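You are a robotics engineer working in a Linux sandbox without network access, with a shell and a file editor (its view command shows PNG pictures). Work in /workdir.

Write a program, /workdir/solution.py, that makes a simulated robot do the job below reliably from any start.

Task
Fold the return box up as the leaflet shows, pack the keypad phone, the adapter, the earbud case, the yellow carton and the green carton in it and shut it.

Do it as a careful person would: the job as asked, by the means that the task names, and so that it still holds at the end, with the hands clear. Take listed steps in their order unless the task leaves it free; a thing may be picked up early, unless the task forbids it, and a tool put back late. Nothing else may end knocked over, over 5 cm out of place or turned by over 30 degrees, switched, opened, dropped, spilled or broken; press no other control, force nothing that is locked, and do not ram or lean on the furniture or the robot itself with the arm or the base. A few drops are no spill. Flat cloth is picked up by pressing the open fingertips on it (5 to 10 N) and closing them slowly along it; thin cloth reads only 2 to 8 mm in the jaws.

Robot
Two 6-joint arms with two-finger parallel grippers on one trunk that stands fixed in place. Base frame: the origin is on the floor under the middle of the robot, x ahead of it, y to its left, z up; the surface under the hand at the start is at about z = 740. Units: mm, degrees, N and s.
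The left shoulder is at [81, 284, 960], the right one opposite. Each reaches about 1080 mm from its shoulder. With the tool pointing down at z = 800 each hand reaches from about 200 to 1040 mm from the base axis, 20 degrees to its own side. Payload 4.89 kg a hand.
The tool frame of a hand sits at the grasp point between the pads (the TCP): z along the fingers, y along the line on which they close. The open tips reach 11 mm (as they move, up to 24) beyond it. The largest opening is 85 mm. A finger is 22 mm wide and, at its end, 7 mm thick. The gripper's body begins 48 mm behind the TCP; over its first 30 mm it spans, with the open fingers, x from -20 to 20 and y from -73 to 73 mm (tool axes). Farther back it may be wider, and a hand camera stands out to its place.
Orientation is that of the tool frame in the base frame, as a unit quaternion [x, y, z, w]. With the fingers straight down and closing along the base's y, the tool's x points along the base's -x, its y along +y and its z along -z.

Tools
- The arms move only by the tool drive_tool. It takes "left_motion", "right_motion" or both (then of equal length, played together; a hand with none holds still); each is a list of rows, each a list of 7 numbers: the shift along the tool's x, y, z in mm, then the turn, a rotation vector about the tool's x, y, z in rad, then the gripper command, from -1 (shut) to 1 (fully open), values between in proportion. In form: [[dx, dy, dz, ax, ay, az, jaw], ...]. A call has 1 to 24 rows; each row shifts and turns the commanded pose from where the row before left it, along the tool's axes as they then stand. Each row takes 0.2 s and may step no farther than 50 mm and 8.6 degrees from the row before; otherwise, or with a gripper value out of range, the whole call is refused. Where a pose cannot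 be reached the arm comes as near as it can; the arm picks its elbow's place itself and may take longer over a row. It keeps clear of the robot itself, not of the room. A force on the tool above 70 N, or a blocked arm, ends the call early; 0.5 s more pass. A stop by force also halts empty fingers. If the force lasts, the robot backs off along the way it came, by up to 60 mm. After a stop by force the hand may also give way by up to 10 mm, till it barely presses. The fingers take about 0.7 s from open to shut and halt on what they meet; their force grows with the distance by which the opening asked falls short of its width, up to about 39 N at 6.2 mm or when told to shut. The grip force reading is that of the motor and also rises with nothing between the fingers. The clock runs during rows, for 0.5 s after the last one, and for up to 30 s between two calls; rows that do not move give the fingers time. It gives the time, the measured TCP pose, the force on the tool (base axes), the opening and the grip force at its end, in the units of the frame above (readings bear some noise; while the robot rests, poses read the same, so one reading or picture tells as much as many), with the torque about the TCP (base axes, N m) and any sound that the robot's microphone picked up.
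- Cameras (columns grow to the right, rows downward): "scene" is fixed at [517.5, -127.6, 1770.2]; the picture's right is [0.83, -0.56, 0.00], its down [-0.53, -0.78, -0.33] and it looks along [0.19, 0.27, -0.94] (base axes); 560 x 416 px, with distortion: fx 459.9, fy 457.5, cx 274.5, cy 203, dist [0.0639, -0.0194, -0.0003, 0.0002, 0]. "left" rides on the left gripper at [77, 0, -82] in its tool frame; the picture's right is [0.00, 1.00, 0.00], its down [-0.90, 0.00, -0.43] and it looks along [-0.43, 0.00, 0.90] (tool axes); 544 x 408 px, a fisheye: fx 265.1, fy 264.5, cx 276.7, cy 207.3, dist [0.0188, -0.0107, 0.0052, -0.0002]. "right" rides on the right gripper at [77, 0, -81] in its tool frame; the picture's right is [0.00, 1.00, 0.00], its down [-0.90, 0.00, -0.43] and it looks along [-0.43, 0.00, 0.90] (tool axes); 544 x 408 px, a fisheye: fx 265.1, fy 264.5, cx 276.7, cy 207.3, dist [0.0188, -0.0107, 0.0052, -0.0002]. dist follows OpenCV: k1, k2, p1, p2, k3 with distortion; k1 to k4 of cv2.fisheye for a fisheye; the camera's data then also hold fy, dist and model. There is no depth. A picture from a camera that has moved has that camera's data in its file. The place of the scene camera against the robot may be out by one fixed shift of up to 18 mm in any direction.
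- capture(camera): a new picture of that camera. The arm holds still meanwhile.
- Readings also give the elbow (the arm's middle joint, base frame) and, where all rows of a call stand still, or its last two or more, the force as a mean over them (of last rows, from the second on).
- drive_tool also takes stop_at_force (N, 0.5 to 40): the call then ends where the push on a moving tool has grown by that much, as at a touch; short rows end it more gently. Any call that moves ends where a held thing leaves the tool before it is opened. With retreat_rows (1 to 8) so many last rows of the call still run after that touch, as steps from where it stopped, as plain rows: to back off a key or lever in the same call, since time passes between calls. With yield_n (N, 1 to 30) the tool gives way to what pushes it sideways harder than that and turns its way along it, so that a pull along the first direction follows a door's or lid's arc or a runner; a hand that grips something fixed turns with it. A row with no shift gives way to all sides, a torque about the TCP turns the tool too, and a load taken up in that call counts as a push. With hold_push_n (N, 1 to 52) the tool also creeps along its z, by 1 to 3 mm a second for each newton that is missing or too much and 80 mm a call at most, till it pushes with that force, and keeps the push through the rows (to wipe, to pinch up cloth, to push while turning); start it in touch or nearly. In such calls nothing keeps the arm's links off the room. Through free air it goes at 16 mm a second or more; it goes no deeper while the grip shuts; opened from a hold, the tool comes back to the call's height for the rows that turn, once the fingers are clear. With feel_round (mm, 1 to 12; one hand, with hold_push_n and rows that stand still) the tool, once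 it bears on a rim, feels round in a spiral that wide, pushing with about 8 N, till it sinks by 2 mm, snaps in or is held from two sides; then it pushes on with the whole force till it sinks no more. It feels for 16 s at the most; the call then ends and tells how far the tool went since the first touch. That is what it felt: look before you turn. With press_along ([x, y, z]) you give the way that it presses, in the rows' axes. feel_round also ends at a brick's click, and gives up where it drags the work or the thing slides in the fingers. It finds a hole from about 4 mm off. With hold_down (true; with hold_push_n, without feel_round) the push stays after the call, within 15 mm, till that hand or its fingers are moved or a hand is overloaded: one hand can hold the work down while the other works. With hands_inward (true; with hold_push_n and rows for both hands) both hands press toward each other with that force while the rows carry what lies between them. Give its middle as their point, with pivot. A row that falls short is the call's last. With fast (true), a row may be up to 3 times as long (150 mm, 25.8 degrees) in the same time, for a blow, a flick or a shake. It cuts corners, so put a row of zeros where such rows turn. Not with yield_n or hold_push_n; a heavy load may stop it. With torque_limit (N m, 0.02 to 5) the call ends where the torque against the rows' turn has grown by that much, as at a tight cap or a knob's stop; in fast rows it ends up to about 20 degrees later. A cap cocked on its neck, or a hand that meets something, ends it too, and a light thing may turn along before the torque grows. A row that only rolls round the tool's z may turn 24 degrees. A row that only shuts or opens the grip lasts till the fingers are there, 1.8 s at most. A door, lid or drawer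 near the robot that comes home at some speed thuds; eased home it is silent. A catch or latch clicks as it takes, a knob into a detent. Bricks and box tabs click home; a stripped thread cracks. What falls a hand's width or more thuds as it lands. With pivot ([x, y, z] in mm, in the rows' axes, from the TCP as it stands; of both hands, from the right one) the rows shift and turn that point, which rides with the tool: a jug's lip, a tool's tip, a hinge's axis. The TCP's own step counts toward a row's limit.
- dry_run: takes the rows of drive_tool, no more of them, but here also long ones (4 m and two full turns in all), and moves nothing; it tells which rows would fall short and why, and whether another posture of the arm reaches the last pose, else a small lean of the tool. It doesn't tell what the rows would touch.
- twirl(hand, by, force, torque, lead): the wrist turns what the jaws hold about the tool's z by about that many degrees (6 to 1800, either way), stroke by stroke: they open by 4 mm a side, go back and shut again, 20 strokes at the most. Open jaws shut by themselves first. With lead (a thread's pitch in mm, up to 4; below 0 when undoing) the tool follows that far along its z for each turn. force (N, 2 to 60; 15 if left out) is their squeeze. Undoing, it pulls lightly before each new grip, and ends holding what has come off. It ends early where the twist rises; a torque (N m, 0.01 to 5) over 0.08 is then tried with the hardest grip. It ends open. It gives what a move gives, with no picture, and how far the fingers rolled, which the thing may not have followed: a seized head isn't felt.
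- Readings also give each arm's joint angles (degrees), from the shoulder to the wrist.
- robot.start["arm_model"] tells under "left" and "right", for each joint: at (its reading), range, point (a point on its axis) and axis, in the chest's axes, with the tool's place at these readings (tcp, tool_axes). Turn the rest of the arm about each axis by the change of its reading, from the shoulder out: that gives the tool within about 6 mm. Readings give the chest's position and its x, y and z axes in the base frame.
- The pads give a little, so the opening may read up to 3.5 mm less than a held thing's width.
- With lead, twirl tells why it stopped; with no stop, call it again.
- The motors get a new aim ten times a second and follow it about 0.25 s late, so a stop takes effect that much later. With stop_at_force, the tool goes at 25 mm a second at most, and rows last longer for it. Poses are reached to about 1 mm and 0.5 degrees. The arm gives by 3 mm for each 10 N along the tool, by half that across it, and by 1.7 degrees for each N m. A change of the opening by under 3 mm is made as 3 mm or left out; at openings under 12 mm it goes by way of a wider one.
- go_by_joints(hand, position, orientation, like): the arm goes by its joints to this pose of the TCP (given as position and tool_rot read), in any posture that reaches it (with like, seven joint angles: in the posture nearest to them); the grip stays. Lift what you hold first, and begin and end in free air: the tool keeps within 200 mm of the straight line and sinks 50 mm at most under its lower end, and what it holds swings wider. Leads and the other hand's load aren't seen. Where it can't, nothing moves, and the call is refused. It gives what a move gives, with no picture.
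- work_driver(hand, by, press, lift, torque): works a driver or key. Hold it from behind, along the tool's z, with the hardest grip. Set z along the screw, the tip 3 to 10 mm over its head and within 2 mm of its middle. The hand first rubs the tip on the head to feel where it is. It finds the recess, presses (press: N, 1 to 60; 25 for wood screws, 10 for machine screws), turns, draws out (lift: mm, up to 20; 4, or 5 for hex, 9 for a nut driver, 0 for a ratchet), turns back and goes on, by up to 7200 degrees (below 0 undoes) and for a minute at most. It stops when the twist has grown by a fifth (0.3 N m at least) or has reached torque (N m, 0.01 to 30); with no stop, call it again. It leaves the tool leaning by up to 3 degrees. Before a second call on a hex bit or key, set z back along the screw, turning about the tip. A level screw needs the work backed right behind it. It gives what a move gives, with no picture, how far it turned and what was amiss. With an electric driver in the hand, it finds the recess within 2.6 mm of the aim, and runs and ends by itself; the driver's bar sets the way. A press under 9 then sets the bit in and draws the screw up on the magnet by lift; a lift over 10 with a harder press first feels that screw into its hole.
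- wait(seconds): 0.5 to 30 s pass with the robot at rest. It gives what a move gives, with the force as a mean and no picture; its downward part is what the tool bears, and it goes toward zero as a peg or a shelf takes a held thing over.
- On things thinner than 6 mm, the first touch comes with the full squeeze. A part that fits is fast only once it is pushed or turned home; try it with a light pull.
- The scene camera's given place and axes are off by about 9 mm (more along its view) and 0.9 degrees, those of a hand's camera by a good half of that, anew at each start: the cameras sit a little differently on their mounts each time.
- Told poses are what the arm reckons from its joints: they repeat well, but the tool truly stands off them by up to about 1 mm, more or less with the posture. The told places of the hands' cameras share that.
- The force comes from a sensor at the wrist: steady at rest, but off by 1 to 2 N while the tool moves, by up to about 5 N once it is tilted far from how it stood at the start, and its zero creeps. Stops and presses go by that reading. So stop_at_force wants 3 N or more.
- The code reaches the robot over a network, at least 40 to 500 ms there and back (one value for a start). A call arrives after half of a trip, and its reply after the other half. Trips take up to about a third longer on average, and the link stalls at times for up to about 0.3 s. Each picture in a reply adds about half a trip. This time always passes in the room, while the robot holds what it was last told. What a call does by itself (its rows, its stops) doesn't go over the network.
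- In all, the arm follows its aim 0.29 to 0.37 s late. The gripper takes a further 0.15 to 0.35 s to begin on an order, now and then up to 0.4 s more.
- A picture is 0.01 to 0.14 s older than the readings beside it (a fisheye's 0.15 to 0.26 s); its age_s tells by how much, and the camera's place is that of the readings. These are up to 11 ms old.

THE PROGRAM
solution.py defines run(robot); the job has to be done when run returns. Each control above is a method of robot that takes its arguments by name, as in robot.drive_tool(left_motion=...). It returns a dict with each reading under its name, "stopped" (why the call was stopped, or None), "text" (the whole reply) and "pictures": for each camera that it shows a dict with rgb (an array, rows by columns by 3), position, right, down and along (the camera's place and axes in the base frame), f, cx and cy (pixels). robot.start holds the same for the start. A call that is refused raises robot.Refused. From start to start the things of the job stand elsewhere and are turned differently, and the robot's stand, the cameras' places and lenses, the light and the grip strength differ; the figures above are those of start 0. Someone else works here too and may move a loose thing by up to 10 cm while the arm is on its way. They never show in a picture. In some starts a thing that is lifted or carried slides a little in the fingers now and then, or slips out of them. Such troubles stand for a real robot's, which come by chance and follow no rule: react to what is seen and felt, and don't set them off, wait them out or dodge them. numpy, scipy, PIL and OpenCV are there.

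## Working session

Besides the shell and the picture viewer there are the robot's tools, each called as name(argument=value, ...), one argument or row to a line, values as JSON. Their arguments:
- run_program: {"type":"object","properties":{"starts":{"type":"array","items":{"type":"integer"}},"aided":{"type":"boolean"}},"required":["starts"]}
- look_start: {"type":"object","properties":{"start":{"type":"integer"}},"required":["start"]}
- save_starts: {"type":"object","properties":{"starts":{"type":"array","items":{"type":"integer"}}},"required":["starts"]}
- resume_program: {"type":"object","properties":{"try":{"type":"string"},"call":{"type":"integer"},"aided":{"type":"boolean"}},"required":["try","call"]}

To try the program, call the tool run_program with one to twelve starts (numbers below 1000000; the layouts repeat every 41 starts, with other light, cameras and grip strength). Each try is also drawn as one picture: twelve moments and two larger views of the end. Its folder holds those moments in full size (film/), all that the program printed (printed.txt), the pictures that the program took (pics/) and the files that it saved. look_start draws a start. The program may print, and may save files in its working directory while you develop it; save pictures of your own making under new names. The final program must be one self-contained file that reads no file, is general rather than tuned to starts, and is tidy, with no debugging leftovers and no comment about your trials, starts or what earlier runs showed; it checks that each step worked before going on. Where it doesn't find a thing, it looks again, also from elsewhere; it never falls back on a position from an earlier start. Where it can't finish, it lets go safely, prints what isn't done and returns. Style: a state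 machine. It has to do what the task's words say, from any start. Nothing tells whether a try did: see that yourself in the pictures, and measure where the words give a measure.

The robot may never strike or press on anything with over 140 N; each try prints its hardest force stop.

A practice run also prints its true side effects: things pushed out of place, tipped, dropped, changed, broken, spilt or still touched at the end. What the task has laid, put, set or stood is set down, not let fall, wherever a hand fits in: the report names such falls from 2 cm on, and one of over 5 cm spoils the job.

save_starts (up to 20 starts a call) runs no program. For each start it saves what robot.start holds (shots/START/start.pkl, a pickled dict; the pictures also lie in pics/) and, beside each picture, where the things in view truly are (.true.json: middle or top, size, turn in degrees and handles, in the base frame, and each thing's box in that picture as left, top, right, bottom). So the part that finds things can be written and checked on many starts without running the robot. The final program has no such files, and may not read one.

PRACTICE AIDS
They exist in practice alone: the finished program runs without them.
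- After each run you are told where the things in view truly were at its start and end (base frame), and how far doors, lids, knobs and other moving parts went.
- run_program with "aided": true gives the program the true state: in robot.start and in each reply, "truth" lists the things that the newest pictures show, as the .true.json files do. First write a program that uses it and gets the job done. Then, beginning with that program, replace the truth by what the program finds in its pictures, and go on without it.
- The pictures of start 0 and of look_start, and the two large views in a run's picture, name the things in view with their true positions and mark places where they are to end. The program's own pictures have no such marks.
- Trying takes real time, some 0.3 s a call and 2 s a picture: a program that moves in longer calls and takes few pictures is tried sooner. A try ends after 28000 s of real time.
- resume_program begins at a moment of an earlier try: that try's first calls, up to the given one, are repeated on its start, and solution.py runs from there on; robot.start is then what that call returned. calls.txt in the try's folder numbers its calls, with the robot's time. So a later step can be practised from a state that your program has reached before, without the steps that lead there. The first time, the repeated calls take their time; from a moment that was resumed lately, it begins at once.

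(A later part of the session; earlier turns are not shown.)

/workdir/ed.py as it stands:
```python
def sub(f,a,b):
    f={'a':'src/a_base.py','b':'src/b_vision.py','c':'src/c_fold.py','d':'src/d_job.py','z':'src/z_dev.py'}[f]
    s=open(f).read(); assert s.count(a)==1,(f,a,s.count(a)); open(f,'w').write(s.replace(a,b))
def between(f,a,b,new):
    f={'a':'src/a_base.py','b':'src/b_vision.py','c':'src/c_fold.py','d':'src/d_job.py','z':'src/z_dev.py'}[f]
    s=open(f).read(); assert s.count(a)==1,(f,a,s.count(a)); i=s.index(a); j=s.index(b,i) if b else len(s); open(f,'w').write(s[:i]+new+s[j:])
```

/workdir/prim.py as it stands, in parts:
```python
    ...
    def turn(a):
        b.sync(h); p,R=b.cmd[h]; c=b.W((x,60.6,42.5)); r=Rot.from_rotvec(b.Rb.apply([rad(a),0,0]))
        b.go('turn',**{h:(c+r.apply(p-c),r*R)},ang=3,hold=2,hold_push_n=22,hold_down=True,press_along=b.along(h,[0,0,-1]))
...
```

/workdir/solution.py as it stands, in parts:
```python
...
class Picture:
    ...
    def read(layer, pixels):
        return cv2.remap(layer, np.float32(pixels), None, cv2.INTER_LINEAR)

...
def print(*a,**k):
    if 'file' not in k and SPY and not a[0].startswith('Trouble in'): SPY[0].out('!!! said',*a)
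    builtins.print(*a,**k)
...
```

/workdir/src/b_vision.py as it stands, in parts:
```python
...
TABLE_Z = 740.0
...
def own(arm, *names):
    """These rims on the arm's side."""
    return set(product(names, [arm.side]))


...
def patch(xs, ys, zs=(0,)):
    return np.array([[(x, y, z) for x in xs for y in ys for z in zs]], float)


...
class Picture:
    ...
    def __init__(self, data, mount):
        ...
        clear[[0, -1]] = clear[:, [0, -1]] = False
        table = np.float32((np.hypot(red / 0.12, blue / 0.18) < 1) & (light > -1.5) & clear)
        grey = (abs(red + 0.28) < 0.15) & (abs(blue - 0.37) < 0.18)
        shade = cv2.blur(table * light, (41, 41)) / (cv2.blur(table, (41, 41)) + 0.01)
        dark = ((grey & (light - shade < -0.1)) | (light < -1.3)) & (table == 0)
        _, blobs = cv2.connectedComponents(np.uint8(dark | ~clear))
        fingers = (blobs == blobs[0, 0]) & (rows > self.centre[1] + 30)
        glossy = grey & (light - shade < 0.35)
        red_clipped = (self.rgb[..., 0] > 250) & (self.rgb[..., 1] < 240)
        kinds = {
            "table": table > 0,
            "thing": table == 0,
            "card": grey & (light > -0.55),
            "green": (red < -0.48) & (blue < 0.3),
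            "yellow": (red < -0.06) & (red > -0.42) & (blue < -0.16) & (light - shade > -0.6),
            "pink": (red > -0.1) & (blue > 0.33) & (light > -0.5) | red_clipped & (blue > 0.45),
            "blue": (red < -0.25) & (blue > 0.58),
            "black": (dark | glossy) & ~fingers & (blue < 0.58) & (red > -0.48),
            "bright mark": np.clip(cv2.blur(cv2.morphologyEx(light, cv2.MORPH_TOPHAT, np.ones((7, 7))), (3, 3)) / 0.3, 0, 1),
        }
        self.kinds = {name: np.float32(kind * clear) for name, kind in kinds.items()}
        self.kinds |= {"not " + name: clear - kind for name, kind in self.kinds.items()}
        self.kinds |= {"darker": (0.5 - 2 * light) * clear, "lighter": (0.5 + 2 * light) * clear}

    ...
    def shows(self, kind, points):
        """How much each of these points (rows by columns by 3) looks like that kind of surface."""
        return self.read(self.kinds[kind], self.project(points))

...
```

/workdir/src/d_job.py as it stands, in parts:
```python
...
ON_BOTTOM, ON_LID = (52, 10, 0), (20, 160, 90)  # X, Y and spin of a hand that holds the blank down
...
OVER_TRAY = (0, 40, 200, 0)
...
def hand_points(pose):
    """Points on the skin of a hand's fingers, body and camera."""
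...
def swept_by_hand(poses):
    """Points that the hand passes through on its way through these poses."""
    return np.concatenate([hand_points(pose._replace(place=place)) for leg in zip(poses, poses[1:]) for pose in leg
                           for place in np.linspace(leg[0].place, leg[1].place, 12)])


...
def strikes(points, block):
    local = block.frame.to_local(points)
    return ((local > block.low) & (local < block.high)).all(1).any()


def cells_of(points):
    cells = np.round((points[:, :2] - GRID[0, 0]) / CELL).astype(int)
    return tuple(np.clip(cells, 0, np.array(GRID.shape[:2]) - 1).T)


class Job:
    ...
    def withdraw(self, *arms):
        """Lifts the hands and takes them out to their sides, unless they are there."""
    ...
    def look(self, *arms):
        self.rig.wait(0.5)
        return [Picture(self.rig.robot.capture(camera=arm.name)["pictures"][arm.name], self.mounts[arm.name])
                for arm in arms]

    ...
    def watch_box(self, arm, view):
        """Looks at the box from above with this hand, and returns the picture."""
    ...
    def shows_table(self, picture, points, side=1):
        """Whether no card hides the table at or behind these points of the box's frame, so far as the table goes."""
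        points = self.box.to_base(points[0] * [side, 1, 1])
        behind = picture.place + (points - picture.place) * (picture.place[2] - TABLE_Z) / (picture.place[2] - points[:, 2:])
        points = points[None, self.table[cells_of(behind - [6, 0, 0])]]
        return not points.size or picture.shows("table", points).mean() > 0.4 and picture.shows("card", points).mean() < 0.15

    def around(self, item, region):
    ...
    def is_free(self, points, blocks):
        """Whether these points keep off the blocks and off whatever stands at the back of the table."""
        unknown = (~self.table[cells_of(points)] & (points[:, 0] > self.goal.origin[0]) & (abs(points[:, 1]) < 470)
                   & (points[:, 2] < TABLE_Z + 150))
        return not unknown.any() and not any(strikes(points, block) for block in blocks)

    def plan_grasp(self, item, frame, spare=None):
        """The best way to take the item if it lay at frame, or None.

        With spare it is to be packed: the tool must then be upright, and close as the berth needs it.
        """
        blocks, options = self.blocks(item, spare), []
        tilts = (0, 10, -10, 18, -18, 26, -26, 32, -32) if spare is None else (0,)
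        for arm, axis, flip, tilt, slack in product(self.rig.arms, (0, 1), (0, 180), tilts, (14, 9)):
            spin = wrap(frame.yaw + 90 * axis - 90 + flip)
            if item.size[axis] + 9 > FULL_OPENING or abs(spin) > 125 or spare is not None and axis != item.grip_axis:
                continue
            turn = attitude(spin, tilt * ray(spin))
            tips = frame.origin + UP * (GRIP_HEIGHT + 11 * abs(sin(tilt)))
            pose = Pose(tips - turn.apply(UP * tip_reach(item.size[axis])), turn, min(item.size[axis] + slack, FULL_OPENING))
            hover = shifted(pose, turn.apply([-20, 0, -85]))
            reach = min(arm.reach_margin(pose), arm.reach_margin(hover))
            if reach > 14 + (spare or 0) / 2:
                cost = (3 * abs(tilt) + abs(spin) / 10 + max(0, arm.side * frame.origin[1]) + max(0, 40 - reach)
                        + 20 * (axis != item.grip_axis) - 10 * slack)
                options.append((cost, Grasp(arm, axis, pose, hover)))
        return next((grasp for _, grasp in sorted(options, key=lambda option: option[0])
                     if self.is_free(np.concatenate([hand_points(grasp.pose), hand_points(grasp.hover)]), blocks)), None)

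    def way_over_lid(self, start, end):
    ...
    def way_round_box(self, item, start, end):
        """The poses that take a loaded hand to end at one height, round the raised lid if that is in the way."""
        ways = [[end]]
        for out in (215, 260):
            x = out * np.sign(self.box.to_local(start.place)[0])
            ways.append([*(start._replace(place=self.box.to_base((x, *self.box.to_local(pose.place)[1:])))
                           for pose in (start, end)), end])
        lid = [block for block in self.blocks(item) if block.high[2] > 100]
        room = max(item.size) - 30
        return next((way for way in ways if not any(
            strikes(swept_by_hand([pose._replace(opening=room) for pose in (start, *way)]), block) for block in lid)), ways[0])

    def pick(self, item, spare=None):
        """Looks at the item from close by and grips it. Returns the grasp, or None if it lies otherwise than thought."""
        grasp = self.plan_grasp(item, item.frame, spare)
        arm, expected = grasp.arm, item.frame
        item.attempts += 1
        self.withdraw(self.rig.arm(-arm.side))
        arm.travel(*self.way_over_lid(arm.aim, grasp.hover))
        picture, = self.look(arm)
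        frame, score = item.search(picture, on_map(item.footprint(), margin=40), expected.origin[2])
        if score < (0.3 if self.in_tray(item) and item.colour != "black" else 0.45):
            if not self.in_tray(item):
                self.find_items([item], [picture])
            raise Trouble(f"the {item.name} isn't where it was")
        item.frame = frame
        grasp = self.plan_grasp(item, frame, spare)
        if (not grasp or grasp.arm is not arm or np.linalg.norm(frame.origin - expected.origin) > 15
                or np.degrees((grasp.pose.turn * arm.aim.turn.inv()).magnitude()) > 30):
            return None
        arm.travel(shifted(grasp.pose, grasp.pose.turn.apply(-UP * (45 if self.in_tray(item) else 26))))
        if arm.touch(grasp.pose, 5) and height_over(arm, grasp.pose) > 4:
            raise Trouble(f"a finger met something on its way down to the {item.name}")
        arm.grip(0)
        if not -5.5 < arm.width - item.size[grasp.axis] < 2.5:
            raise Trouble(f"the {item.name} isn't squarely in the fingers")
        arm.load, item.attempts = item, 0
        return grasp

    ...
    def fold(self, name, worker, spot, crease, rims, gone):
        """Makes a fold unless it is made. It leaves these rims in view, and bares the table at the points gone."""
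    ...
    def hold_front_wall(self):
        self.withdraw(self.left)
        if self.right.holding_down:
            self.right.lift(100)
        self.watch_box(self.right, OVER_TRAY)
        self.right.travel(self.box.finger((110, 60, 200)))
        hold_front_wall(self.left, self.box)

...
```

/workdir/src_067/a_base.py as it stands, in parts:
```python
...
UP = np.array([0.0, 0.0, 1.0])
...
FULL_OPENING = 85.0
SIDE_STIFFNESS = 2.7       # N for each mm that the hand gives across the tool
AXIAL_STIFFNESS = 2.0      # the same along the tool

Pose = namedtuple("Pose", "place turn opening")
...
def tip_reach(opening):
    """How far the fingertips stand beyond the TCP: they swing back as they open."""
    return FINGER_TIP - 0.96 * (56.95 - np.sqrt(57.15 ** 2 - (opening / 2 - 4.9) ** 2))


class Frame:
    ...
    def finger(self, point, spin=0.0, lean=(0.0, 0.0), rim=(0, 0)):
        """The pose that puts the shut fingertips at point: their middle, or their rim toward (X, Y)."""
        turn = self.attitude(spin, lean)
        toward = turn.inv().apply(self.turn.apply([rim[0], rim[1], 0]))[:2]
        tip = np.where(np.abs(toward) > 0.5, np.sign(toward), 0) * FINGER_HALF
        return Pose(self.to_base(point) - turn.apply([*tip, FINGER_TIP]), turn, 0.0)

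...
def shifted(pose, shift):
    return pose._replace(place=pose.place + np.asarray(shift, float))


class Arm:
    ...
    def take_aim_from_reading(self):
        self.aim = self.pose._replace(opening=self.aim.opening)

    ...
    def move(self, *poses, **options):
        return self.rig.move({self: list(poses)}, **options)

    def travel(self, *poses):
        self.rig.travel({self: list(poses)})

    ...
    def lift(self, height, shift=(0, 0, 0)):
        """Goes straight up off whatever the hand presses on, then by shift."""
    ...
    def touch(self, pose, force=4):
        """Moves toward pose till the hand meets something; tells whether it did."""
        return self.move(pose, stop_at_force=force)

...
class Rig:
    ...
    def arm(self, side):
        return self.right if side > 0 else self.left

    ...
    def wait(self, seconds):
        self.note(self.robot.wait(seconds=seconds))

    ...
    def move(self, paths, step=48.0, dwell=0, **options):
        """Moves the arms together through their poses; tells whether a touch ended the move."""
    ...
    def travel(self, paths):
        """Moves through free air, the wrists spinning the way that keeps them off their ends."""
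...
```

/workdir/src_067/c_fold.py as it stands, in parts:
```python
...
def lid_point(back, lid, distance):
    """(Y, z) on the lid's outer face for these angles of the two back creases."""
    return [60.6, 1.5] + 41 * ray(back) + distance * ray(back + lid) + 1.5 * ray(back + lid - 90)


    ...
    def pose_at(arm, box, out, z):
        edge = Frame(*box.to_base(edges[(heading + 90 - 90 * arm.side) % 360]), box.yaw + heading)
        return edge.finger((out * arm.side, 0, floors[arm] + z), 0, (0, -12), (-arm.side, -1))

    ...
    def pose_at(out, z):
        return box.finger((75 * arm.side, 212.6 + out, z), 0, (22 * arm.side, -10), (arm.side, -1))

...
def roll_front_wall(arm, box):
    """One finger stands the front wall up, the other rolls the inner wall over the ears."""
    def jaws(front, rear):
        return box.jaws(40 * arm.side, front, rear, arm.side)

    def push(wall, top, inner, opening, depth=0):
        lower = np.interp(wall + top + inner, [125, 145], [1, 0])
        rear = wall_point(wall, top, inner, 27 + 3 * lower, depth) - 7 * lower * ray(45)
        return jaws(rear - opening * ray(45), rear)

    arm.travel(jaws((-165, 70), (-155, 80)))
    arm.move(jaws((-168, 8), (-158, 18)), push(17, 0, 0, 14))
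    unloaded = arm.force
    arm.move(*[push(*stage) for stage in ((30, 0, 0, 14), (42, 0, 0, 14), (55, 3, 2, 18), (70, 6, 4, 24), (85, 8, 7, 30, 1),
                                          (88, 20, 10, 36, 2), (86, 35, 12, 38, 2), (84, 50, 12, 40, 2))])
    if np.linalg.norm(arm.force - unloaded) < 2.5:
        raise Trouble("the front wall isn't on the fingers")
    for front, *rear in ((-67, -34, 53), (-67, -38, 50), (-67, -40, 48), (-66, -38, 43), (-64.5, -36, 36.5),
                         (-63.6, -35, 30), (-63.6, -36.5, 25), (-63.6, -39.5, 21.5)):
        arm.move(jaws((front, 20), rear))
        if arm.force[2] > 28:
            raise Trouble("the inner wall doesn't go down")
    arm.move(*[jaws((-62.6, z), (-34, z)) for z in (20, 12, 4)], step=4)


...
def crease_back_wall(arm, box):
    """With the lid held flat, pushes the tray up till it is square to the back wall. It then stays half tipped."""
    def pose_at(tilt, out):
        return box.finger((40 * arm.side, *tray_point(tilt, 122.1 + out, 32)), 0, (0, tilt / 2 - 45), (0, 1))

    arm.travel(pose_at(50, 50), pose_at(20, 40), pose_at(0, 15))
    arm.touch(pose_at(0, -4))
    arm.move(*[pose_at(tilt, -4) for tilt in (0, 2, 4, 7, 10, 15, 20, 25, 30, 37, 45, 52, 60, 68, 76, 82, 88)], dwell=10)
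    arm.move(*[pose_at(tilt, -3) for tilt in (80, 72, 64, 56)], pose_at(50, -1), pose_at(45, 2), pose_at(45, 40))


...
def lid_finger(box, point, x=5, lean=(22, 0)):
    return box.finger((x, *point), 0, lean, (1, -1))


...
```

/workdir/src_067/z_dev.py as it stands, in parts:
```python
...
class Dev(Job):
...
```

```bash
cd /workdir && sed -n 340,670p src/d_job.py; cat src/z_dev.py; cat build.py sum.sh f.sh ed.py
```

```text
        arm.travel(shifted(grasp.pose, grasp.pose.turn.apply(-UP * (45 if self.in_tray(item) else 26))))
        if arm.touch(grasp.pose, 5) and height_over(arm, grasp.pose) > 4:
            raise Trouble(f"a finger met something on its way down to the {item.name}")
        arm.grip(0)
        if not -5.5 < arm.width - item.size[grasp.axis] < 2.5:
            raise Trouble(f"the {item.name} isn't squarely in the fingers")
        arm.load, item.attempts = item, 0
        return grasp

    def parking_place(self, item, grasp):
        """The nearest spot out of the box's way from which the item in this grasp can be packed later on."""
        radius = np.hypot(*item.size[:2]) / 2
        others = on_map(*(other.footprint() for other in self.items if other is not item))
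        room = np.minimum(distance_to(~self.table | others) - 26, distance_to(self.keep_clear()) - 6) - radius
        cost = (np.linalg.norm(GRID - item.frame.origin[:2], axis=-1) + 50 * np.maximum(0, -room)
                + 20 * np.maximum(0, np.linalg.norm(GRID - grasp.arm.shoulder[:2], axis=-1) - 860)
                + 20 * np.maximum(0, grasp.arm.side * GRID[..., 1]))
        spots = []
        for _ in range(30):
            spots.append(Frame(*GRID[np.unravel_index(cost.argmin(), cost.shape)], TABLE_Z, item.frame.yaw))
            end = shifted(grasp.pose, spots[-1].origin - item.frame.origin)
            if self.is_free(hand_points(end), self.blocks(item)) and self.plan_grasp(item, spots[-1], spare=25):
                return spots[-1]
            cost[np.linalg.norm(GRID - spots[-1].origin[:2], axis=-1) < 20] = np.inf
        return spots[0]

    def park(self, item, grasp):
        """Sets the gripped item down on the table, out of the box's way."""
        spot = self.parking_place(item, grasp)
        end = shifted(grasp.pose, spot.origin - item.frame.origin)
        height = 30 if self.lies_flat() else CARRY_HEIGHT + 8 * self.in_tray(item)
        raised = shifted(grasp.pose, UP * (TABLE_Z + height - item.frame.origin[2]))
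        carry(grasp.arm, [raised, *self.way_round_box(item, raised, shifted(end, UP * height))], end)
        item.frame = spot
        release(grasp.arm)

    def stow(self, item, grasp):
        """Takes the gripped item in over a side wall and sets it down in its berth."""
        spins = (-90, 90) if item.berth_closing else (0,)
        turn = min((self.box.attitude(spin) for spin in spins),
                   key=lambda turn: abs(spin_and_lean(turn)[0] - spin_and_lean(grasp.pose.turn)[0]))
        height = grasp.pose.place[2] - item.frame.origin[2]
        side = np.sign(self.box.to_local(item.frame.origin)[0])
        raised = shifted(grasp.pose, UP * CARRY_HEIGHT)
        gate, over, end = (Pose(self.box.to_base((x, item.berth[1], height + z)), turn, 0) for x, z in (
            (215 * side, CARRY_HEIGHT), (item.berth[0], CARRY_HEIGHT), (item.berth[0], CARD)))
        is_down = carry(grasp.arm, [raised, *self.way_round_box(item, raised, gate), over], end)
        item.frame = item.berth_in(self.box)
        if is_down:
            release(grasp.arm)
            item.packed = True
        else:
            print(f"The {item.name} came down on something, and is taken out again.")
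            self.park(item, grasp._replace(pose=end))

    def plan_drag(self, item, shift):
        """An arm and its fingertips' pose on the item's top for drawing it by shift, or None."""
        top = Frame(*item.frame.origin + UP * item.size[2], self.goal.yaw)
        blocks = self.blocks(item)
        for (outward, back), arm in product(((0, 0), (20, 0), (0, -25), (25, -25)),
                                            sorted(self.rig.arms, key=lambda arm: arm.side * top.origin[1])):
            pose = top.finger((0, 0, 0), 0, (outward * arm.side, back), (np.sign(outward) * arm.side, np.sign(back)))
            way = [shifted(pose, UP * 60), pose, shifted(pose, shift)]
            if min(map(arm.reach_margin, way)) > 14 and self.is_free(swept_by_hand(way), blocks):
                return arm, pose
        return None

    def drag(self, item):
        """Draws the item by its top to where the fingers can get round it; tells whether there is such a place."""
        rim = item.frame.to_base(np.column_stack([item.outline.points - 4 * item.outline.normals,
                                                  np.full(len(item.outline.points), 2.0)]))
        blocks = self.blocks(item)
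        touching = [strikes(rim, block) for block in blocks]
        floor = UP * (TABLE_Z + CARD * self.in_tray(item) - item.frame.origin[2])
        for length, angle in product((25, 40, 60, 80, 110, 140), range(0, 360, 30)):
            shift = np.array([*length * ray(self.box.yaw + angle), 0])
            there = Frame(*item.frame.origin + shift + floor, item.frame.yaw)
            if (self.table[cells_of(rim + 1.3 * shift)].all() and self.is_free(rim + shift + floor, blocks)
                    and self.is_free(rim + shift / 2, [block for block, met in zip(blocks, touching) if not met])
                    and self.plan_grasp(item, there) and (plan := self.plan_drag(item, shift))):
                arm, pose = plan
                self.withdraw(self.rig.arm(-arm.side))
                arm.travel(*self.way_over_lid(arm.aim, shifted(pose, UP * 60)))
                item.attempts = 0
                draw_along(arm, pose, shift)
                item.frame = there
                return True
        return False

    def fetch(self, item, to_pack):
        """Takes the item one step on: into the box if to_pack and it can be gripped for that, else to a better place."""
        if item.attempts < 4:
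            for spare, put in ((0, self.stow), (None, self.park))[not to_pack:]:
                if self.plan_grasp(item, item.frame, spare):
                    grasp = self.pick(item, spare)
                    return grasp and put(item, grasp)
        if self.drag(item):
            return None
        item.attempts = 0
        if self.in_tray(item):
            print(f"The {item.name} can't be put straight, and stays where it lies in the box.")
            item.berth, item.berth_yaw = self.box.to_local(item.frame.origin)[:2], item.frame.yaw - self.box.yaw
            item.packed = True
            return None
        self.find_items([item])
        raise Trouble(f"there is no way to grip the {item.name}")

    # Steering the blank

    def course(self, turn):
        """The frames that the blank passes through: first to its goal, then round by turn about its middle."""
        start, end = (frame.to_base(BLANK_MIDDLE) for frame in (self.box, self.goal))
        stations = [(middle, 0) for middle in np.linspace(start, end, 2 + int(np.linalg.norm(end - start) / 15))]
        stations += [(end, angle) for angle in np.linspace(0, turn, 2 + int(abs(turn) / 5))[1:]]
        return [Frame(*Frame(*middle, self.box.yaw + angle).to_base(np.negative(BLANK_MIDDLE)), self.box.yaw + angle)
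                for middle, angle in stations]

    def keep_clear(self):
        """The cells that the blank and the fingers will pass over."""
        if not self.lies_flat():
            return on_map(self.box.to_base(WORK_ZONE))
        course = self.course(wrap(self.goal.yaw - self.box.yaw))
        return (on_map(*(frame.to_base(BLANK_SHAPE) for frame in course), margin=14)
                | on_map(*(frame.to_base(WORK_ZONE) for frame in (course[0], self.goal))))

    def in_way(self):
        keep_clear = self.keep_clear()
        return [item for item in self.items if (on_map(item.footprint()) & keep_clear).any()]

    def at_goal(self):
        across, along, _ = self.goal.to_local(self.box.origin)
        return abs(across) < 15 and -12 < along < 8 and abs(wrap(self.box.yaw - self.goal.yaw)) < 4

    # Folding

    def hold_for(self, worker, spot):
        """Has the other hand hold the blank down at this spot, and the worker look at it."""
        holder = self.rig.arm(-worker.side)
        if not (holder.holding_down and self.spot_held == spot):
            if holder.holding_down:
                holder.lift(80)
            elif not worker.holding_down:
                self.withdraw(holder)
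                self.watch_box(worker, VIEWS[spot])
                self.withdraw(worker)
            if worker.holding_down:
                worker.lift(80)
            worker.travel(self.viewpoint(worker, VIEWS[spot]))
            hold_flat(holder, self.box, spot)
            self.spot_held = spot
        held = self.box.to_base(spot[:2])
        self.watch_box(worker, VIEWS[spot])
        if np.linalg.norm(self.box.to_base(spot[:2]) - held) > 15:
            raise Trouble("the blank was moved")

    def fold(self, name, worker, spot, crease, rims, gone):
        """Makes a fold unless it is made. It leaves these rims in view, and bares the table at the points gone."""
        if name not in self.done:
            self.hold_for(worker, spot)
            self.rims = rims
            crease(worker, self.box)
            worker.travel(self.viewpoint(worker, VIEWS[spot]))
            if not self.shows_table(*self.look(worker), gone, worker.side):
                raise Trouble(f"the {name} didn't stay folded")
            self.done.add(name)

    def hold_front_wall(self):
        self.withdraw(self.left)
        if self.right.holding_down:
            self.right.lift(100)
        self.watch_box(self.right, OVER_TRAY)
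        self.right.travel(self.box.finger((110, 60, 200)))
        hold_front_wall(self.left, self.box)

    # States

    def survey(self):
        """Finds the blank, corrects the cameras by it, and maps the table and the things."""
        for overview in self.overviews():
            self.box, seen = search_blank(overview)
            if seen > 0.35:
                break
        else:
            raise Trouble("the blank isn't in view")
        x, y, _ = self.box.to_base(BLANK_MIDDLE)
        close = []
        for arm in self.rig.arms:
            self.withdraw(self.rig.arm(-arm.side))
            for out, height, spin in ((60, 260, 80), (20, 200, 0), (20, 280, -70)):
                arm.travel(Pose(np.array([min(x - 50, 710), y / 2 - out * arm.side, TABLE_Z + height]),
                                attitude(spin * arm.side), 0))
                close += self.look(arm)
        self.withdraw(self.right)
        outline = box_outline(both(*FLAT_BLANK))
        self.box, seen = fit_outline(overview + close, outline, self.box, reaches=(14, 8, 4, 2, 2), calibrate=True)
        if seen.mean() < 0.5 or share_bare(close, outline, self.box) > 0.1:
            raise Trouble("the pictures of the blank don't agree")
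        self.table, edge = table_top(overview, self.box.to_base(BLANK_SHAPE))
        behind = GRID[~self.table & (GRID[..., 0] > edge + 200) & (abs(GRID[..., 1]) < 160), 0].min(initial=np.inf)
        self.goal = Frame(max(edge + 75, min(max(edge + 95, 620), behind - 300)), 0, TABLE_Z, -90)
        self.find_items(self.items, overview + close)
        return "clear"

    def regroup(self):
        """After trouble with the blank: finds it and the things anew, since one of them may have been moved."""
        pictures = next((pictures for pictures in self.overviews() if self.fit_box(pictures)), None)
        if not pictures:
            raise Trouble("the box can't be made out")
        self.withdraw(*self.rig.arms)
        self.find_items(self.items, pictures)
        return "clear"

    def clear(self):
        """Parks what lies in the blank's way, and what would be out of reach behind the raised lid."""
        items = self.in_way()
        if self.lies_flat():
            items += [item for item in self.items if not self.plan_grasp(item, item.frame, spare=15)]
        if not items:
            return self.state_after_clearing
        self.fetch(next((item for item in items if self.plan_grasp(item, item.frame)), items[0]), to_pack=False)
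        return "clear"

    def steer(self):
        """Slides and turns the blank to where both hands reach all of it."""
        self.withdraw(self.left)
        picture = self.watch_box(self.right, OVER_TRAY)
        for item in self.items:
            self.find_item(item, [picture])
        if self.in_way():
            return "clear"
        if self.at_goal():
            return "sides"
        turn = wrap(self.goal.yaw - self.box.yaw)
        slants = {heading: wrap(heading - turn) for heading in range(0, 360, 90)}
        strokes = {heading: np.clip(turn, -STEER_SLANT - slant, STEER_SLANT - slant)
                   for heading, slant in slants.items() if abs(slant) <= STEER_SLANT}
        heading = max(strokes, key=lambda heading: abs(strokes[heading]))
        course = self.course(strokes[heading])
        slide_blank(self.rig, course, heading)
        self.box = course[-1]
        return "steer"

    def sides(self):
        for arm in (self.right, self.left):
            self.fold(f"{arm.name} side", arm, ON_BOTTOM, crease_side,
                      self.rims - own(arm, "side", "front ear", "back ear"), patch((140, 148, 156), range(-45, 46, 15)))
        return "ears"

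    def ears(self):
        for arm, (name, end) in product((self.left, self.right), (("back ear", 1), ("front ear", -1))):
            self.fold(f"{arm.name} {name}", arm, ON_BOTTOM, partial(crease_ear, end=end), self.rims,
                      patch(range(130, 143, 2), (67 * end, 70 * end), (15, 25)))
        return "front_wall"

    def front_wall(self):
        if self.rig.clicks < 2:
            self.hold_for(self.right, ON_BOTTOM)
            self.rims -= both("inner wall", "flat front wall")
            lift_front_wall(self.right, self.box)
            roll_front_wall(self.right, self.box)
            pinch_front_wall(self.right, self.left, self.box)
            if not self.left.holding_down:
                self.withdraw(self.left)
        for x in (55, 75, 20):
            if self.rig.clicks < 2:
                seat_tabs(self.right, self.box, x)
        if self.rig.clicks < 2:
            raise Trouble("the tabs didn't click home")
        self.rims |= both("raised front", "raised side")
        self.watch_box(self.right, VIEWS[ON_BOTTOM])
        return "back_wall"

    def back_wall(self):
        self.fold("back wall", self.right, ON_LID, crease_back_wall, both("wing", "flap"),
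                  patch(range(-60, 101, 20), (-58, -52, -46)))
        return "flap"

    def flap(self):
        self.hold_for(self.right, ON_LID)
        self.rims -= both("flap")
        crease_flap(self.right, self.box)
        self.rims |= both("raised flap")
        return "wings"

    def wings(self):
        for arm in (self.right, self.left):
            self.fold(f"{arm.name} wing", arm, ON_LID, crease_wing,
                      self.rims - own(arm, "wing") | own(arm, "raised wing"), patch((136, 141, 146), range(150, 191, 10)))
        return "level"

    def level(self):
        self.withdraw(self.right)
        self.watch_box(self.left, VIEWS[ON_LID])
        level_tray(self.left, self.box)
        tipped, self.rims = self.rims, both("raised front", "raised side")
        if self.shows_table(self.watch_box(self.left, OVER_TRAY), patch((-100, -105, -110), (140, 150, 160), (85,))):
            self.rims = tipped
            raise Trouble("the lid didn't come up")
        self.stands_open = True
        return "pack"

    def pack(self):
        """Looks into the box, then takes out what lies amiss there or packs the next item."""
        arm = min(self.rig.arms, key=lambda arm: np.linalg.norm(arm.aim.place - self.box.origin))
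        picture = self.watch_box(arm, OVER_TRAY)
        for item in self.items:
            if self.in_tray(item, margin=50):
                self.inspect(item, picture)
        loose = sorted((item for item in self.items if not item.packed),
                       key=lambda item: -item.frame.origin[2] * self.in_tray(item))
        if not loose:
            return "shut"
        self.fetch(loose[0], to_pack=not self.in_tray(loose[0]))
        return "pack"

    def shut(self):
        self.hold_front_wall()
        swing_lid(self.right, self.box)
        tuck_flap(self.left, self.right, self.box)
        self.withdraw(self.left)
        self.right.travel(self.box.finger((150, 40, 110), 0, (20, 0)))
        picture, = self.look(self.right)
        self.withdraw(self.right)
        if not self.shows_table(picture, patch((-117,), range(-45, -14, 5), (51, 53, 55))):
            raise Trouble("the lid doesn't stay down")
        return None


def run(robot):
    Job(robot).run()


# ---- dev harness
import pickle,sys,time,base64,traceback
np.set_printoptions(formatter={'float':lambda v:'%.1f'%v},linewidth=200)
class Spy:
    def __init__(s,r):
        s.r=r; s.start=r.start; s.Refused=r.Refused; s.n=s.m=0; s.T={}; s.old={}; s.job=None; s.f=open('log.txt','w'); s.clock=0; s.pics=[]; s.see(r.start)
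    def out(s,*a): print(*a,file=s.f,flush=True)
    def see(s,r):
        new={}
        for t in r.get('truth') or []:
            n=t['name'].replace('return box ',''); s.T[n]=t
            if 'now' in t: new[''.join(w[0] for w in n.split()).upper()]=round(t['now'])
        ch=' '.join(f'{k}={v}' for k,v in sorted(new.items()) if abs(s.old.get(k,0)-v)>=2); s.old.update({k:v for k,v in new.items() if abs(s.old.get(k,0)-v)>=2})
        b=s.T.get('return box'); j=s.job
        if b and j and j.box and any(t['name']=='return box' for t in r.get('truth') or []):
            e=j.box.to_local(b['centre'])[:2]; y=wrap(b['yaw']-j.box.yaw)
            if abs(e).max()>1.7 or abs(y)>.9 or b['tilt']: ch+=' box%s%.1f'%(e,y)+(' tilt%d'%b['tilt'] if b['tilt'] else '')
        return ch
    def __getattr__(s,name):
        def call(**kw):
            s.n+=1
            if name!='capture': s.m=s.n
            who=[f.name for f in traceback.extract_stack()[:-1] if f.name not in ('move','travel','wait','touch','<lambda>','<listcomp>','call','step','run','note','<genexpr>')][-1]
            r=getattr(s.r,name)(**kw); ch=s.see(r); o=''
            if name=='drive_tool':
                s.clock=r['clock']; F=s.job.box or Frame(0,0,0,0)
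                for h in ('left','right'):
                    if h+'_motion' in kw:
                        o+=f" {h[0]}{F.to_local(r[h+'_position'])} F{F.turn.inv().apply(r[h+'_wrist_force'])} w{r[h+'_gripper_width']:.0f}"+(f" g{r[h+'_grip_force']:.0f}" if r[h+'_gripper_width']>2 and r[h+'_grip_force']>3 else '')
                o+=' '+' | '.join(l[:(14 if 'as was asked' in l else 200)] for l in r['text'].split('\n') if not l.startswith(('clock','left_','right_','chest','left joints','right joints','truth')))
            if name=='capture' and s.job.state=='pack':
                for t in r.get('truth') or []:
                    i=[i for i in s.job.items if i.name==t['name']]
                    if i and (abs(s.job.box.to_local(t['centre'])[:2])<(170,110)).all() and (t['tilt'] or np.linalg.norm(s.job.box.to_local(t['centre'])[:2]-i[0].berth)>4): ch+=f" T:{t['name'][:3]}{s.job.box.to_local(t['centre']).round().astype(int)}{wrap(t['yaw']-s.job.box.yaw,180):.0f}/{t['tilt']}"
            if name=='capture':
                c=kw['camera']; o=c+str(len(s.pics))
                s.pics.append(dict(pic=dict(r['pictures'][c]),hand=c,truth=r.get('truth'),state=s.job.state,who=who,n=s.n,rims=set(s.job.rims),box=s.job.box and (*s.job.box.origin,s.job.box.yaw)))
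            if name!='wait' or ch: s.out(f'{s.n} [{s.clock:.0f}] {who}',o,ch)
            return r
        return call
import builtins
SPY=[]
def print(*a,**k):
    if 'file' not in k and SPY and not a[0].startswith('Trouble in'): SPY[0].out('!!! said',*a)
    builtins.print(*a,**k)
class Dev(Job):
    def step(s):
        spy=s.rig.robot; fr=lambda f:f and (*f.origin,f.yaw)
        ctx=dict(open=s.stands_open,after=s.state_after_clearing,spot=s.spot_held,n=spy.m,state=s.state,mounts=s.mounts,rims=s.rims,done=s.done,box=fr(s.box),goal=fr(s.goal),table=None if s.table is None else np.packbits(s.table),clicks=s.rig.clicks,
                 items=[(fr(i.frame),i.packed) for i in s.items],hold=[a.holding_down for a in s.rig.arms],opening=[a.aim.opening for a in s.rig.arms])
        pickle.dump(ctx,open(f'ctx_{spy.m}.pkl','wb'))
        spy.out(f'=== {s.state} after call {spy.m} [{spy.clock:.0f}]', 'box',s.box and np.array(fr(s.box)))
        if s.state in ('pack','clear'): spy.out('   ',*[f'{i.name[:3]}{s.box.to_local(i.frame.origin).round().astype(int)}{wrap(i.frame.yaw-s.box.yaw,180):.0f}{"P"*bool(i.packed)}' for i in s.items])
        if s.state in STOP: return None
        try:
            r=super().step()
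            if s.state in LAST: raise SystemExit
            return r
        except (Trouble,spy.Refused) as t:
            spy.out('!!!',t)
            if HALT: raise SystemExit
            raise
def run(robot):
    spy=Spy(robot); job=Dev(spy); spy.job=job; SPY[:]=[spy]
    if CTX:
        c=pickle.loads(base64.b64decode(CTX)); fr=lambda f:f and Frame(*f)
        spy.n=spy.m=c.get('n',0); job.spot_held=c.get('spot') and (*c['spot'],0)[:3]; job.stands_open=c.get('open',c['state'] in ('pack','shut')); job.state=c['state']; job.state_after_clearing=c.get('after','steer'); job.mounts=c['mounts']; job.rims=both(*c['rims']) if isinstance(min(c['rims']),str) else c['rims']; job.done=c['done']; job.box=fr(c['box']); job.goal=fr(c['goal']); job.rig.clicks=c['clicks']
        job.table=np.unpackbits(c['table'])[:GRID[...,0].size].reshape(GRID.shape[:2])>0
        for i,(f,p) in zip(job.items,c['items']): i.frame=fr(f); i.packed=p
        for a,h,o in zip(job.rig.arms,c['hold'],c['opening']): a.holding_down=h; a.aim=a.aim._replace(opening=o)
    try: job.run()
    except SystemExit: pass
    except Exception: spy.out('!!! CRASH',traceback.format_exc()); raise
    finally:
        pickle.dump(dict(pics=spy.pics,mounts=job.mounts),open('pics.pkl','wb'))
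        spy.out('END',spy.clock,' '.join(f'{k}={v}' for k,v in sorted(spy.old.items())))
import sys,base64,glob
a=sys.argv[1:]
s=''.join(open(f'src/{n}.py').read() for n in ('a_base','b_vision','c_fold','d_job'))
if 'final' not in a:
    ctx=[x for x in a if x.endswith('.pkl')]
    s+=open('src/z_dev.py').read()+f"\nSTOP={[x[5:] for x in a if x.startswith('stop=')]!r}\nLAST={[x[5:] for x in a if x.startswith('last=')]!r}\nHALT={'halt' in a}\nCTX={base64.b64encode(open(ctx[0],'rb').read()) if ctx else None!r}\n"
    for x in a:
        if x.endswith('.py'): s+=open(x).read()
open('solution.py','w').write(s); compile(s,'solution.py','exec')
for d in /workdir/runs/$1*; do echo "$(basename $d): $(grep -E '^END' $d/log.txt)"; grep -B1 '!!!' $d/log.txt | grep -v '^--' | sed 's/: the force on the tool passed.*//; s/stops so far: [0-9]*, the hardest at [0-9]* N//; s/; the commanded pose.*one//' | cut -c1-170 | head -${2:-6}; done
f () 
{ 
    sed 's/: the force on the tool passed.*//; s/stops so far: [0-9]*, the hardest at [0-9]* N//' | cut -c1-${1:-200}
}
def sub(f,a,b):
    f={'a':'src/a_base.py','b':'src/b_vision.py','c':'src/c_fold.py','d':'src/d_job.py','z':'src/z_dev.py'}[f]
    s=open(f).read(); assert s.count(a)==1,(f,a,s.count(a)); open(f,'w').write(s.replace(a,b))
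def between(f,a,b,new):
    f={'a':'src/a_base.py','b':'src/b_vision.py','c':'src/c_fold.py','d':'src/d_job.py','z':'src/z_dev.py'}[f]
    s=open(f).read(); assert s.count(a)==1,(f,a,s.count(a)); i=s.index(a); j=s.index(b,i) if b else len(s); open(f,'w').write(s[:i]+new+s[j:])
```

```bash
cd /workdir && awk 'length>120 {print FILENAME": "FNR": "length}' src/[a-d]_*.py; python build.py final; python -m pyflakes solution.py 2>&1 | head; python - <<'E'
import re,ast,collections
s=open('/workdir/solution.py').read()
t=ast.parse(s)
names=set()
for n in ast.walk(t):
    if isinstance(n,(ast.FunctionDef,ast.ClassDef)): names.add(n.name)
    if isinstance(n,ast.Assign):
        for x in n.targets:
            for y in ast.walk(x):
                if isinstance(y,ast.Name): names.add(y.id)
                if isinstance(y,ast.Attribute): names.add(y.attr)
for n in sorted(names):
    c=len(re.findall(r'\b'+n+r'\b',s))
    if c<2: print(n,c)
E
```

```text
src/b_vision.py: 122: 125
src/c_fold.py: 197: 124
src/c_fold.py: 259: 121
src/d_job.py: 209: 125
src/d_job.py: 211: 125
src/d_job.py: 293: 125
src/d_job.py: 301: 121
src/d_job.py: 320: 127
src/d_job.py: 323: 121
src/d_job.py: 430: 121
src/d_job.py: 627: 122
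python3.13: No module named pyflakes
AXIAL_STIFFNESS 1
```

View /workdir/start0/pics/000_scene.png

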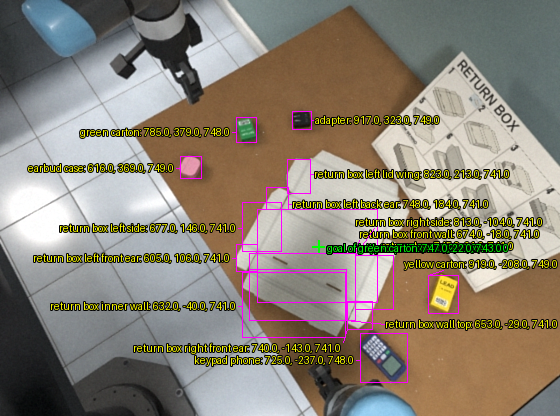

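```bash
cd /workdir && python - <<'E'
from ed import *
sub('a','''AXIAL_STIFFNESS = 2.0      # the same along the tool
''','')
sub('b','''        red_clipped = (self.rgb[..., 0] > 250) & (self.rgb[..., 1] < 240)
''','''        red_clipped = (self.rgb[..., 0] > 250) & (self.rgb[..., 1] < 240)
        specks = cv2.blur(cv2.morphologyEx(light, cv2.MORPH_TOPHAT, np.ones((7, 7))), (3, 3))
''')
sub('b','''np.clip(cv2.blur(cv2.morphologyEx(light, cv2.MORPH_TOPHAT, np.ones((7, 7))), (3, 3)) / 0.3, 0, 1)''','''np.clip(specks / 0.3, 0, 1)''')
sub('c','''    arm.move(*[push(*stage) for stage in ((30, 0, 0, 14), (42, 0, 0, 14), (55, 3, 2, 18), (70, 6, 4, 24), (85, 8, 7, 30, 1),
                                          (88, 20, 10, 36, 2), (86, 35, 12, 38, 2), (84, 50, 12, 40, 2))])
''','''    stages = ((30, 0, 0, 14), (42, 0, 0, 14), (55, 3, 2, 18), (70, 6, 4, 24),
              (85, 8, 7, 30, 1), (88, 20, 10, 36, 2), (86, 35, 12, 38, 2), (84, 50, 12, 40, 2))
    arm.move(*[push(*stage) for stage in stages])
''')
sub('c','''    arm.move(*[pose_at(tilt, -4) for tilt in (0, 2, 4, 7, 10, 15, 20, 25, 30, 37, 45, 52, 60, 68, 76, 82, 88)], dwell=10)
''','''    tilts = (0, 2, 4, 7, 10, 15, 20, 25, 30, 37, 45, 52, 60, 68, 76, 82, 88)
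    arm.move(*[pose_at(tilt, -4) for tilt in tilts], dwell=10)
''')
sub('d','''        behind = picture.place + (points - picture.place) * (picture.place[2] - TABLE_Z) / (picture.place[2] - points[:, 2:])
        points = points[None, self.table[cells_of(behind - [6, 0, 0])]]
        return not points.size or picture.shows("table", points).mean() > 0.4 and picture.shows("card", points).mean() < 0.15
''','''        rays = points - picture.place
        behind = picture.place + rays * (TABLE_Z - picture.place[2]) / rays[:, 2:]
        points = points[None, self.table[cells_of(behind - [6, 0, 0])]]
        if not points.size:
            return True
        return picture.shows("table", points).mean() > 0.4 and picture.shows("card", points).mean() < 0.15
''')
sub('d','''            pose = Pose(tips - turn.apply(UP * tip_reach(item.size[axis])), turn, min(item.size[axis] + slack, FULL_OPENING))
''','''            opening = min(item.size[axis] + slack, FULL_OPENING)
            pose = Pose(tips - turn.apply(UP * tip_reach(item.size[axis])), turn, opening)
''')
sub('d','''        return next((grasp for _, grasp in sorted(options, key=lambda option: option[0])
                     if self.is_free(np.concatenate([hand_points(grasp.pose), hand_points(grasp.hover)]), blocks)), None)
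''','''        for _, grasp in sorted(options, key=lambda option: option[0]):
            if self.is_free(np.concatenate([hand_points(grasp.pose), hand_points(grasp.hover)]), blocks):
                return grasp
        return None
''')
sub('d','''        return next((way for way in ways if not any(
            strikes(swept_by_hand([pose._replace(opening=room) for pose in (start, *way)]), block) for block in lid)), ways[0])
''','''        for way in ways:
            swept = swept_by_hand([pose._replace(opening=room) for pose in (start, *way)])
            if not any(strikes(swept, block) for block in lid):
                return way
        return ways[0]
''')
sub('d','''"""Looks at the item from close by and grips it. Returns the grasp, or None if it lies otherwise than thought."""''','''"""Looks at the item from close by and grips it. Returns the grasp, or None if it needs another one."""''')
sub('d','''"""Takes the item one step on: into the box if to_pack and it can be gripped for that, else to a better place."""''','''"""Takes the item into the box if to_pack and it can be gripped for that, else to a better place."""''')
sub('d','''            self.fold(f"{arm.name} wing", arm, ON_LID, crease_wing,
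                      self.rims - own(arm, "wing") | own(arm, "raised wing"), patch((136, 141, 146), range(150, 191, 10)))
''','''            rims = self.rims - own(arm, "wing") | own(arm, "raised wing")
            self.fold(f"{arm.name} wing", arm, ON_LID, crease_wing, rims, patch((136, 141, 146), range(150, 191, 10)))
''')
between('d','''    def hold_front_wall(self):
''','''    # States
''','')
sub('d','''        self.hold_front_wall()
        swing_lid''','''        self.withdraw(self.left)
        self.watch_box(self.right, OVER_TRAY)
        self.right.travel(self.box.finger((110, 60, 200)))
        hold_front_wall(self.left, self.box)
        swing_lid''')
E
awk 'length>120 {print FILENAME": "FNR": "length}' src/[a-d]_*.py; ls runs | tail -20; grep -n '===' runs/068_start94/log.txt | tail -22; grep -A60 '=== shut' runs/068_start94/log.txt | cut -c1-200
```

```text
056_start48
057_start43
057_start46
057_start47
057_start53
058_start46
059_start53
060_start47
061_start47
062_start47
063_start84
063_start88
064_start47
065_start47
066_start47
067_start47
068_start101
068_start105
068_start87
068_start94
59:=== clear after call 56 [99] box [696.7 146.5 740.0 153.6]
71:=== clear after call 67 [118] box [696.7 146.5 740.0 153.6]
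73:=== steer after call 67 [118] box [696.7 146.5 740.0 153.6]
83:=== steer after call 77 [142] box [630.2 29.6 740.0 232.0]
89:=== clear after call 82 [149] box [629.6 29.3 740.0 -128.1]
101:=== clear after call 94 [170] box [629.6 29.3 740.0 -128.1]
103:=== steer after call 94 [170] box [629.6 29.3 740.0 -128.1]
112:=== steer after call 103 [189] box [620.0 0.0 740.0 -90.0]
118:=== sides after call 108 [196] box [619.8 -0.2 740.0 -90.2]
163:=== ears after call 157 [302] box [621.3 0.3 740.0 -90.3]
206:=== front_wall after call 207 [408] box [623.4 -0.3 740.0 -90.1]
251:=== back_wall after call 252 [494] box [624.0 -0.1 740.0 -89.2]
270:=== flap after call 272 [535] box [623.7 0.0 740.0 -89.2]
283:=== wings after call 285 [561] box [624.4 0.4 740.0 -89.3]
322:=== level after call 322 [648] box [625.3 2.1 740.0 -89.9]
337:=== pack after call 337 [676] box [627.7 -0.1 740.0 -89.2]
353:=== pack after call 354 [706] box [627.6 -0.1 740.0 -89.3]
369:=== pack after call 370 [737] box [626.8 0.3 740.0 -89.2]
384:=== pack after call 385 [767] box [627.7 -0.3 740.0 -89.3]
400:=== pack after call 401 [797] box [627.7 -0.2 740.0 -89.3]
416:=== pack after call 417 [828] box [626.9 -0.1 740.0 -89.2]
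420:=== shut after call 419 [830] box [627.7 -0.2 740.0 -89.2]
=== shut after call 419 [830] box [627.7 -0.2 740.0 -89.2]
421 [835] withdraw  l[-381.8 -62.5 238.5] F[-0.7 1.0 -0.6] w0  
422 [838] watch_box  r[-0.5 40.6 222.9] F[0.3 0.1 0.1] w0  
424 [838] look right55 
425 [842] hold_front_wall  r[110.6 60.3 224.1] F[-0.5 0.1 0.5] w0  
426 [845] bear_on  l[-19.7 -77.6 110.1] F[-0.9 -1.8 -1.8] w0  
427 [846] bear_on  l[-20.2 -76.3 81.3] F[-1.0 -1.9 -1.4] w0  
428 [848] bear_on  l[-20.0 -76.7 62.6] F[-0.9 -2.7 -1.0] w0 stopped in row 
429 [850] hold_down  l[-19.3 -78.0 59.8] F[-1.9 -7.5 19.0] w0  
430 [852] swing_lid  r[45.0 110.2 215.8] F[0.1 -2.3 1.0] w0  
431 [854] swing_lid  r[44.5 196.8 108.4] F[-0.2 -1.7 1.5] w0  
432 [856] swing_lid  r[12.5 86.9 162.2] F[-0.4 -0.2 0.5] w0  L=6
433 [858] swing_lid  r[7.2 4.0 108.2] F[0.5 1.2 2.9] w0  BW=91 L=58
434 [860] swing_lid  r[6.8 42.8 82.5] F[0.6 -2.1 4.9] w0  L=62 RBE=90
435 [861] tuck_flap  l[-20.5 -115.6 73.9] F[-0.7 -1.1 -1.2] w0  
436 [862] tuck_flap  r[6.7 42.0 79.3] F[1.2 -0.4 5.3] w0  L=66
437 [864] tuck_flap  l[-3.7 -95.1 75.9] F[0.3 -0.3 -0.2] w0  
438 [868] tuck_flap  l[-2.7 -57.4 70.8] F[-0.1 -4.7 0.6] w0  LF=106
439 [870] tuck_flap  r[6.7 43.8 72.2] F[1.4 1.8 13.2] w0  BW=85 L=81 LF=101
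440 [872] tuck_flap  l[-2.4 -79.1 103.7] F[-0.0 -0.8 -0.3] w0  L=84 LBE=89 LF=91
441 [873] tuck_flap  r[6.6 42.9 69.7] F[2.2 -1.4 17.6] w0  L=86
442 [874] tuck_flap  l[-2.2 -46.7 86.2] F[0.7 -0.1 0.5] w0  
443 [876] tuck_flap  l[-2.1 -46.6 68.5] F[-0.6 -1.1 6.8] w0  BW=87 L=93 LF=86
444 [878] tuck_flap  r[85.7 41.1 143.3] F[-0.4 -1.6 0.4] w0  
446 [886] tuck_flap  l[-1.9 -46.3 103.7] F[0.4 -0.5 -0.7] w0  
447 [887] withdraw  l[-2.1 -46.5 184.7] F[0.1 -0.8 -0.1] w0  
448 [890] withdraw  l[-380.6 -62.1 240.2] F[0.2 0.4 -0.8] w0  
449 [892] shut  r[158.2 39.0 128.3] F[-0.6 -1.3 1.3] w0  
451 [892] look right56 
452 [895] withdraw  r[157.3 39.4 184.8] F[-0.3 -1.3 0.6] w0  
453 [897] withdraw  r[379.3 -70.6 240.6] F[-0.2 0.6 0.3] w0  
!!! said The box is folded, packed and shut.
END 896.9 BW=87 FW=90 IW=98 L=93 LBE=89 LF=86 LFE=90 LLW=100 LS=90 RBE=90 RFE=91 RLW=100 RS=90 WT=81
```

```bash
cd /workdir && cat > x8.py <<'E'

_tuck=tuck_flap
_n=[0]
def tuck_flap(left,right,box):
    _n[0]+=1
    if _n[0]>1: return _tuck(left,right,box)
    left.take_aim_from_reading(); left.holding_down=False
    left.move(*[shifted(left.aim, box.turn.apply(shift)) for shift in ([0, -15, 15], [0, -40, 25])])
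    lowering=lambda d: lid_finger(box, lid_point(90, 67, 40) - [0, d], lean=(22, 12))
    right.move(lowering(3),lowering(6),lowering(10),lowering(14),lowering(17),step=2)
    left.lift(60)
    left.travel(box.finger((0,-34,80),0,(-23,-4),(-1,1)))
    left.touch(box.finger((0,-34,42),0,(-23,-4),(-1,1)),12)
    right.take_aim_from_reading()
    right.move(shifted(right.aim, UP * 10), shifted(right.aim, box.turn.apply([80, 0, 80])))
    left.rig.wait(4)
    left.take_aim_from_reading()
    left.move(shifted(left.aim,box.turn.apply([0,-30,20])),shifted(left.aim,box.turn.apply([0,-80,40])),step=6)
_shut=Dev.shut
def shut(s):
    r=_shut(s)
    s.rig.wait(30); s.rig.wait(30); s.look(s.right); s.watch_box2=None
    s.right.travel(s.box.finger((150, 40, 160), 0, (20, 0))); s.look(s.right); s.withdraw(s.right)
    return r
Dev.shut=shut
E
python build.py runs/068_start94/ctx_419.pkl x8.py
```

```text
(no output)
```

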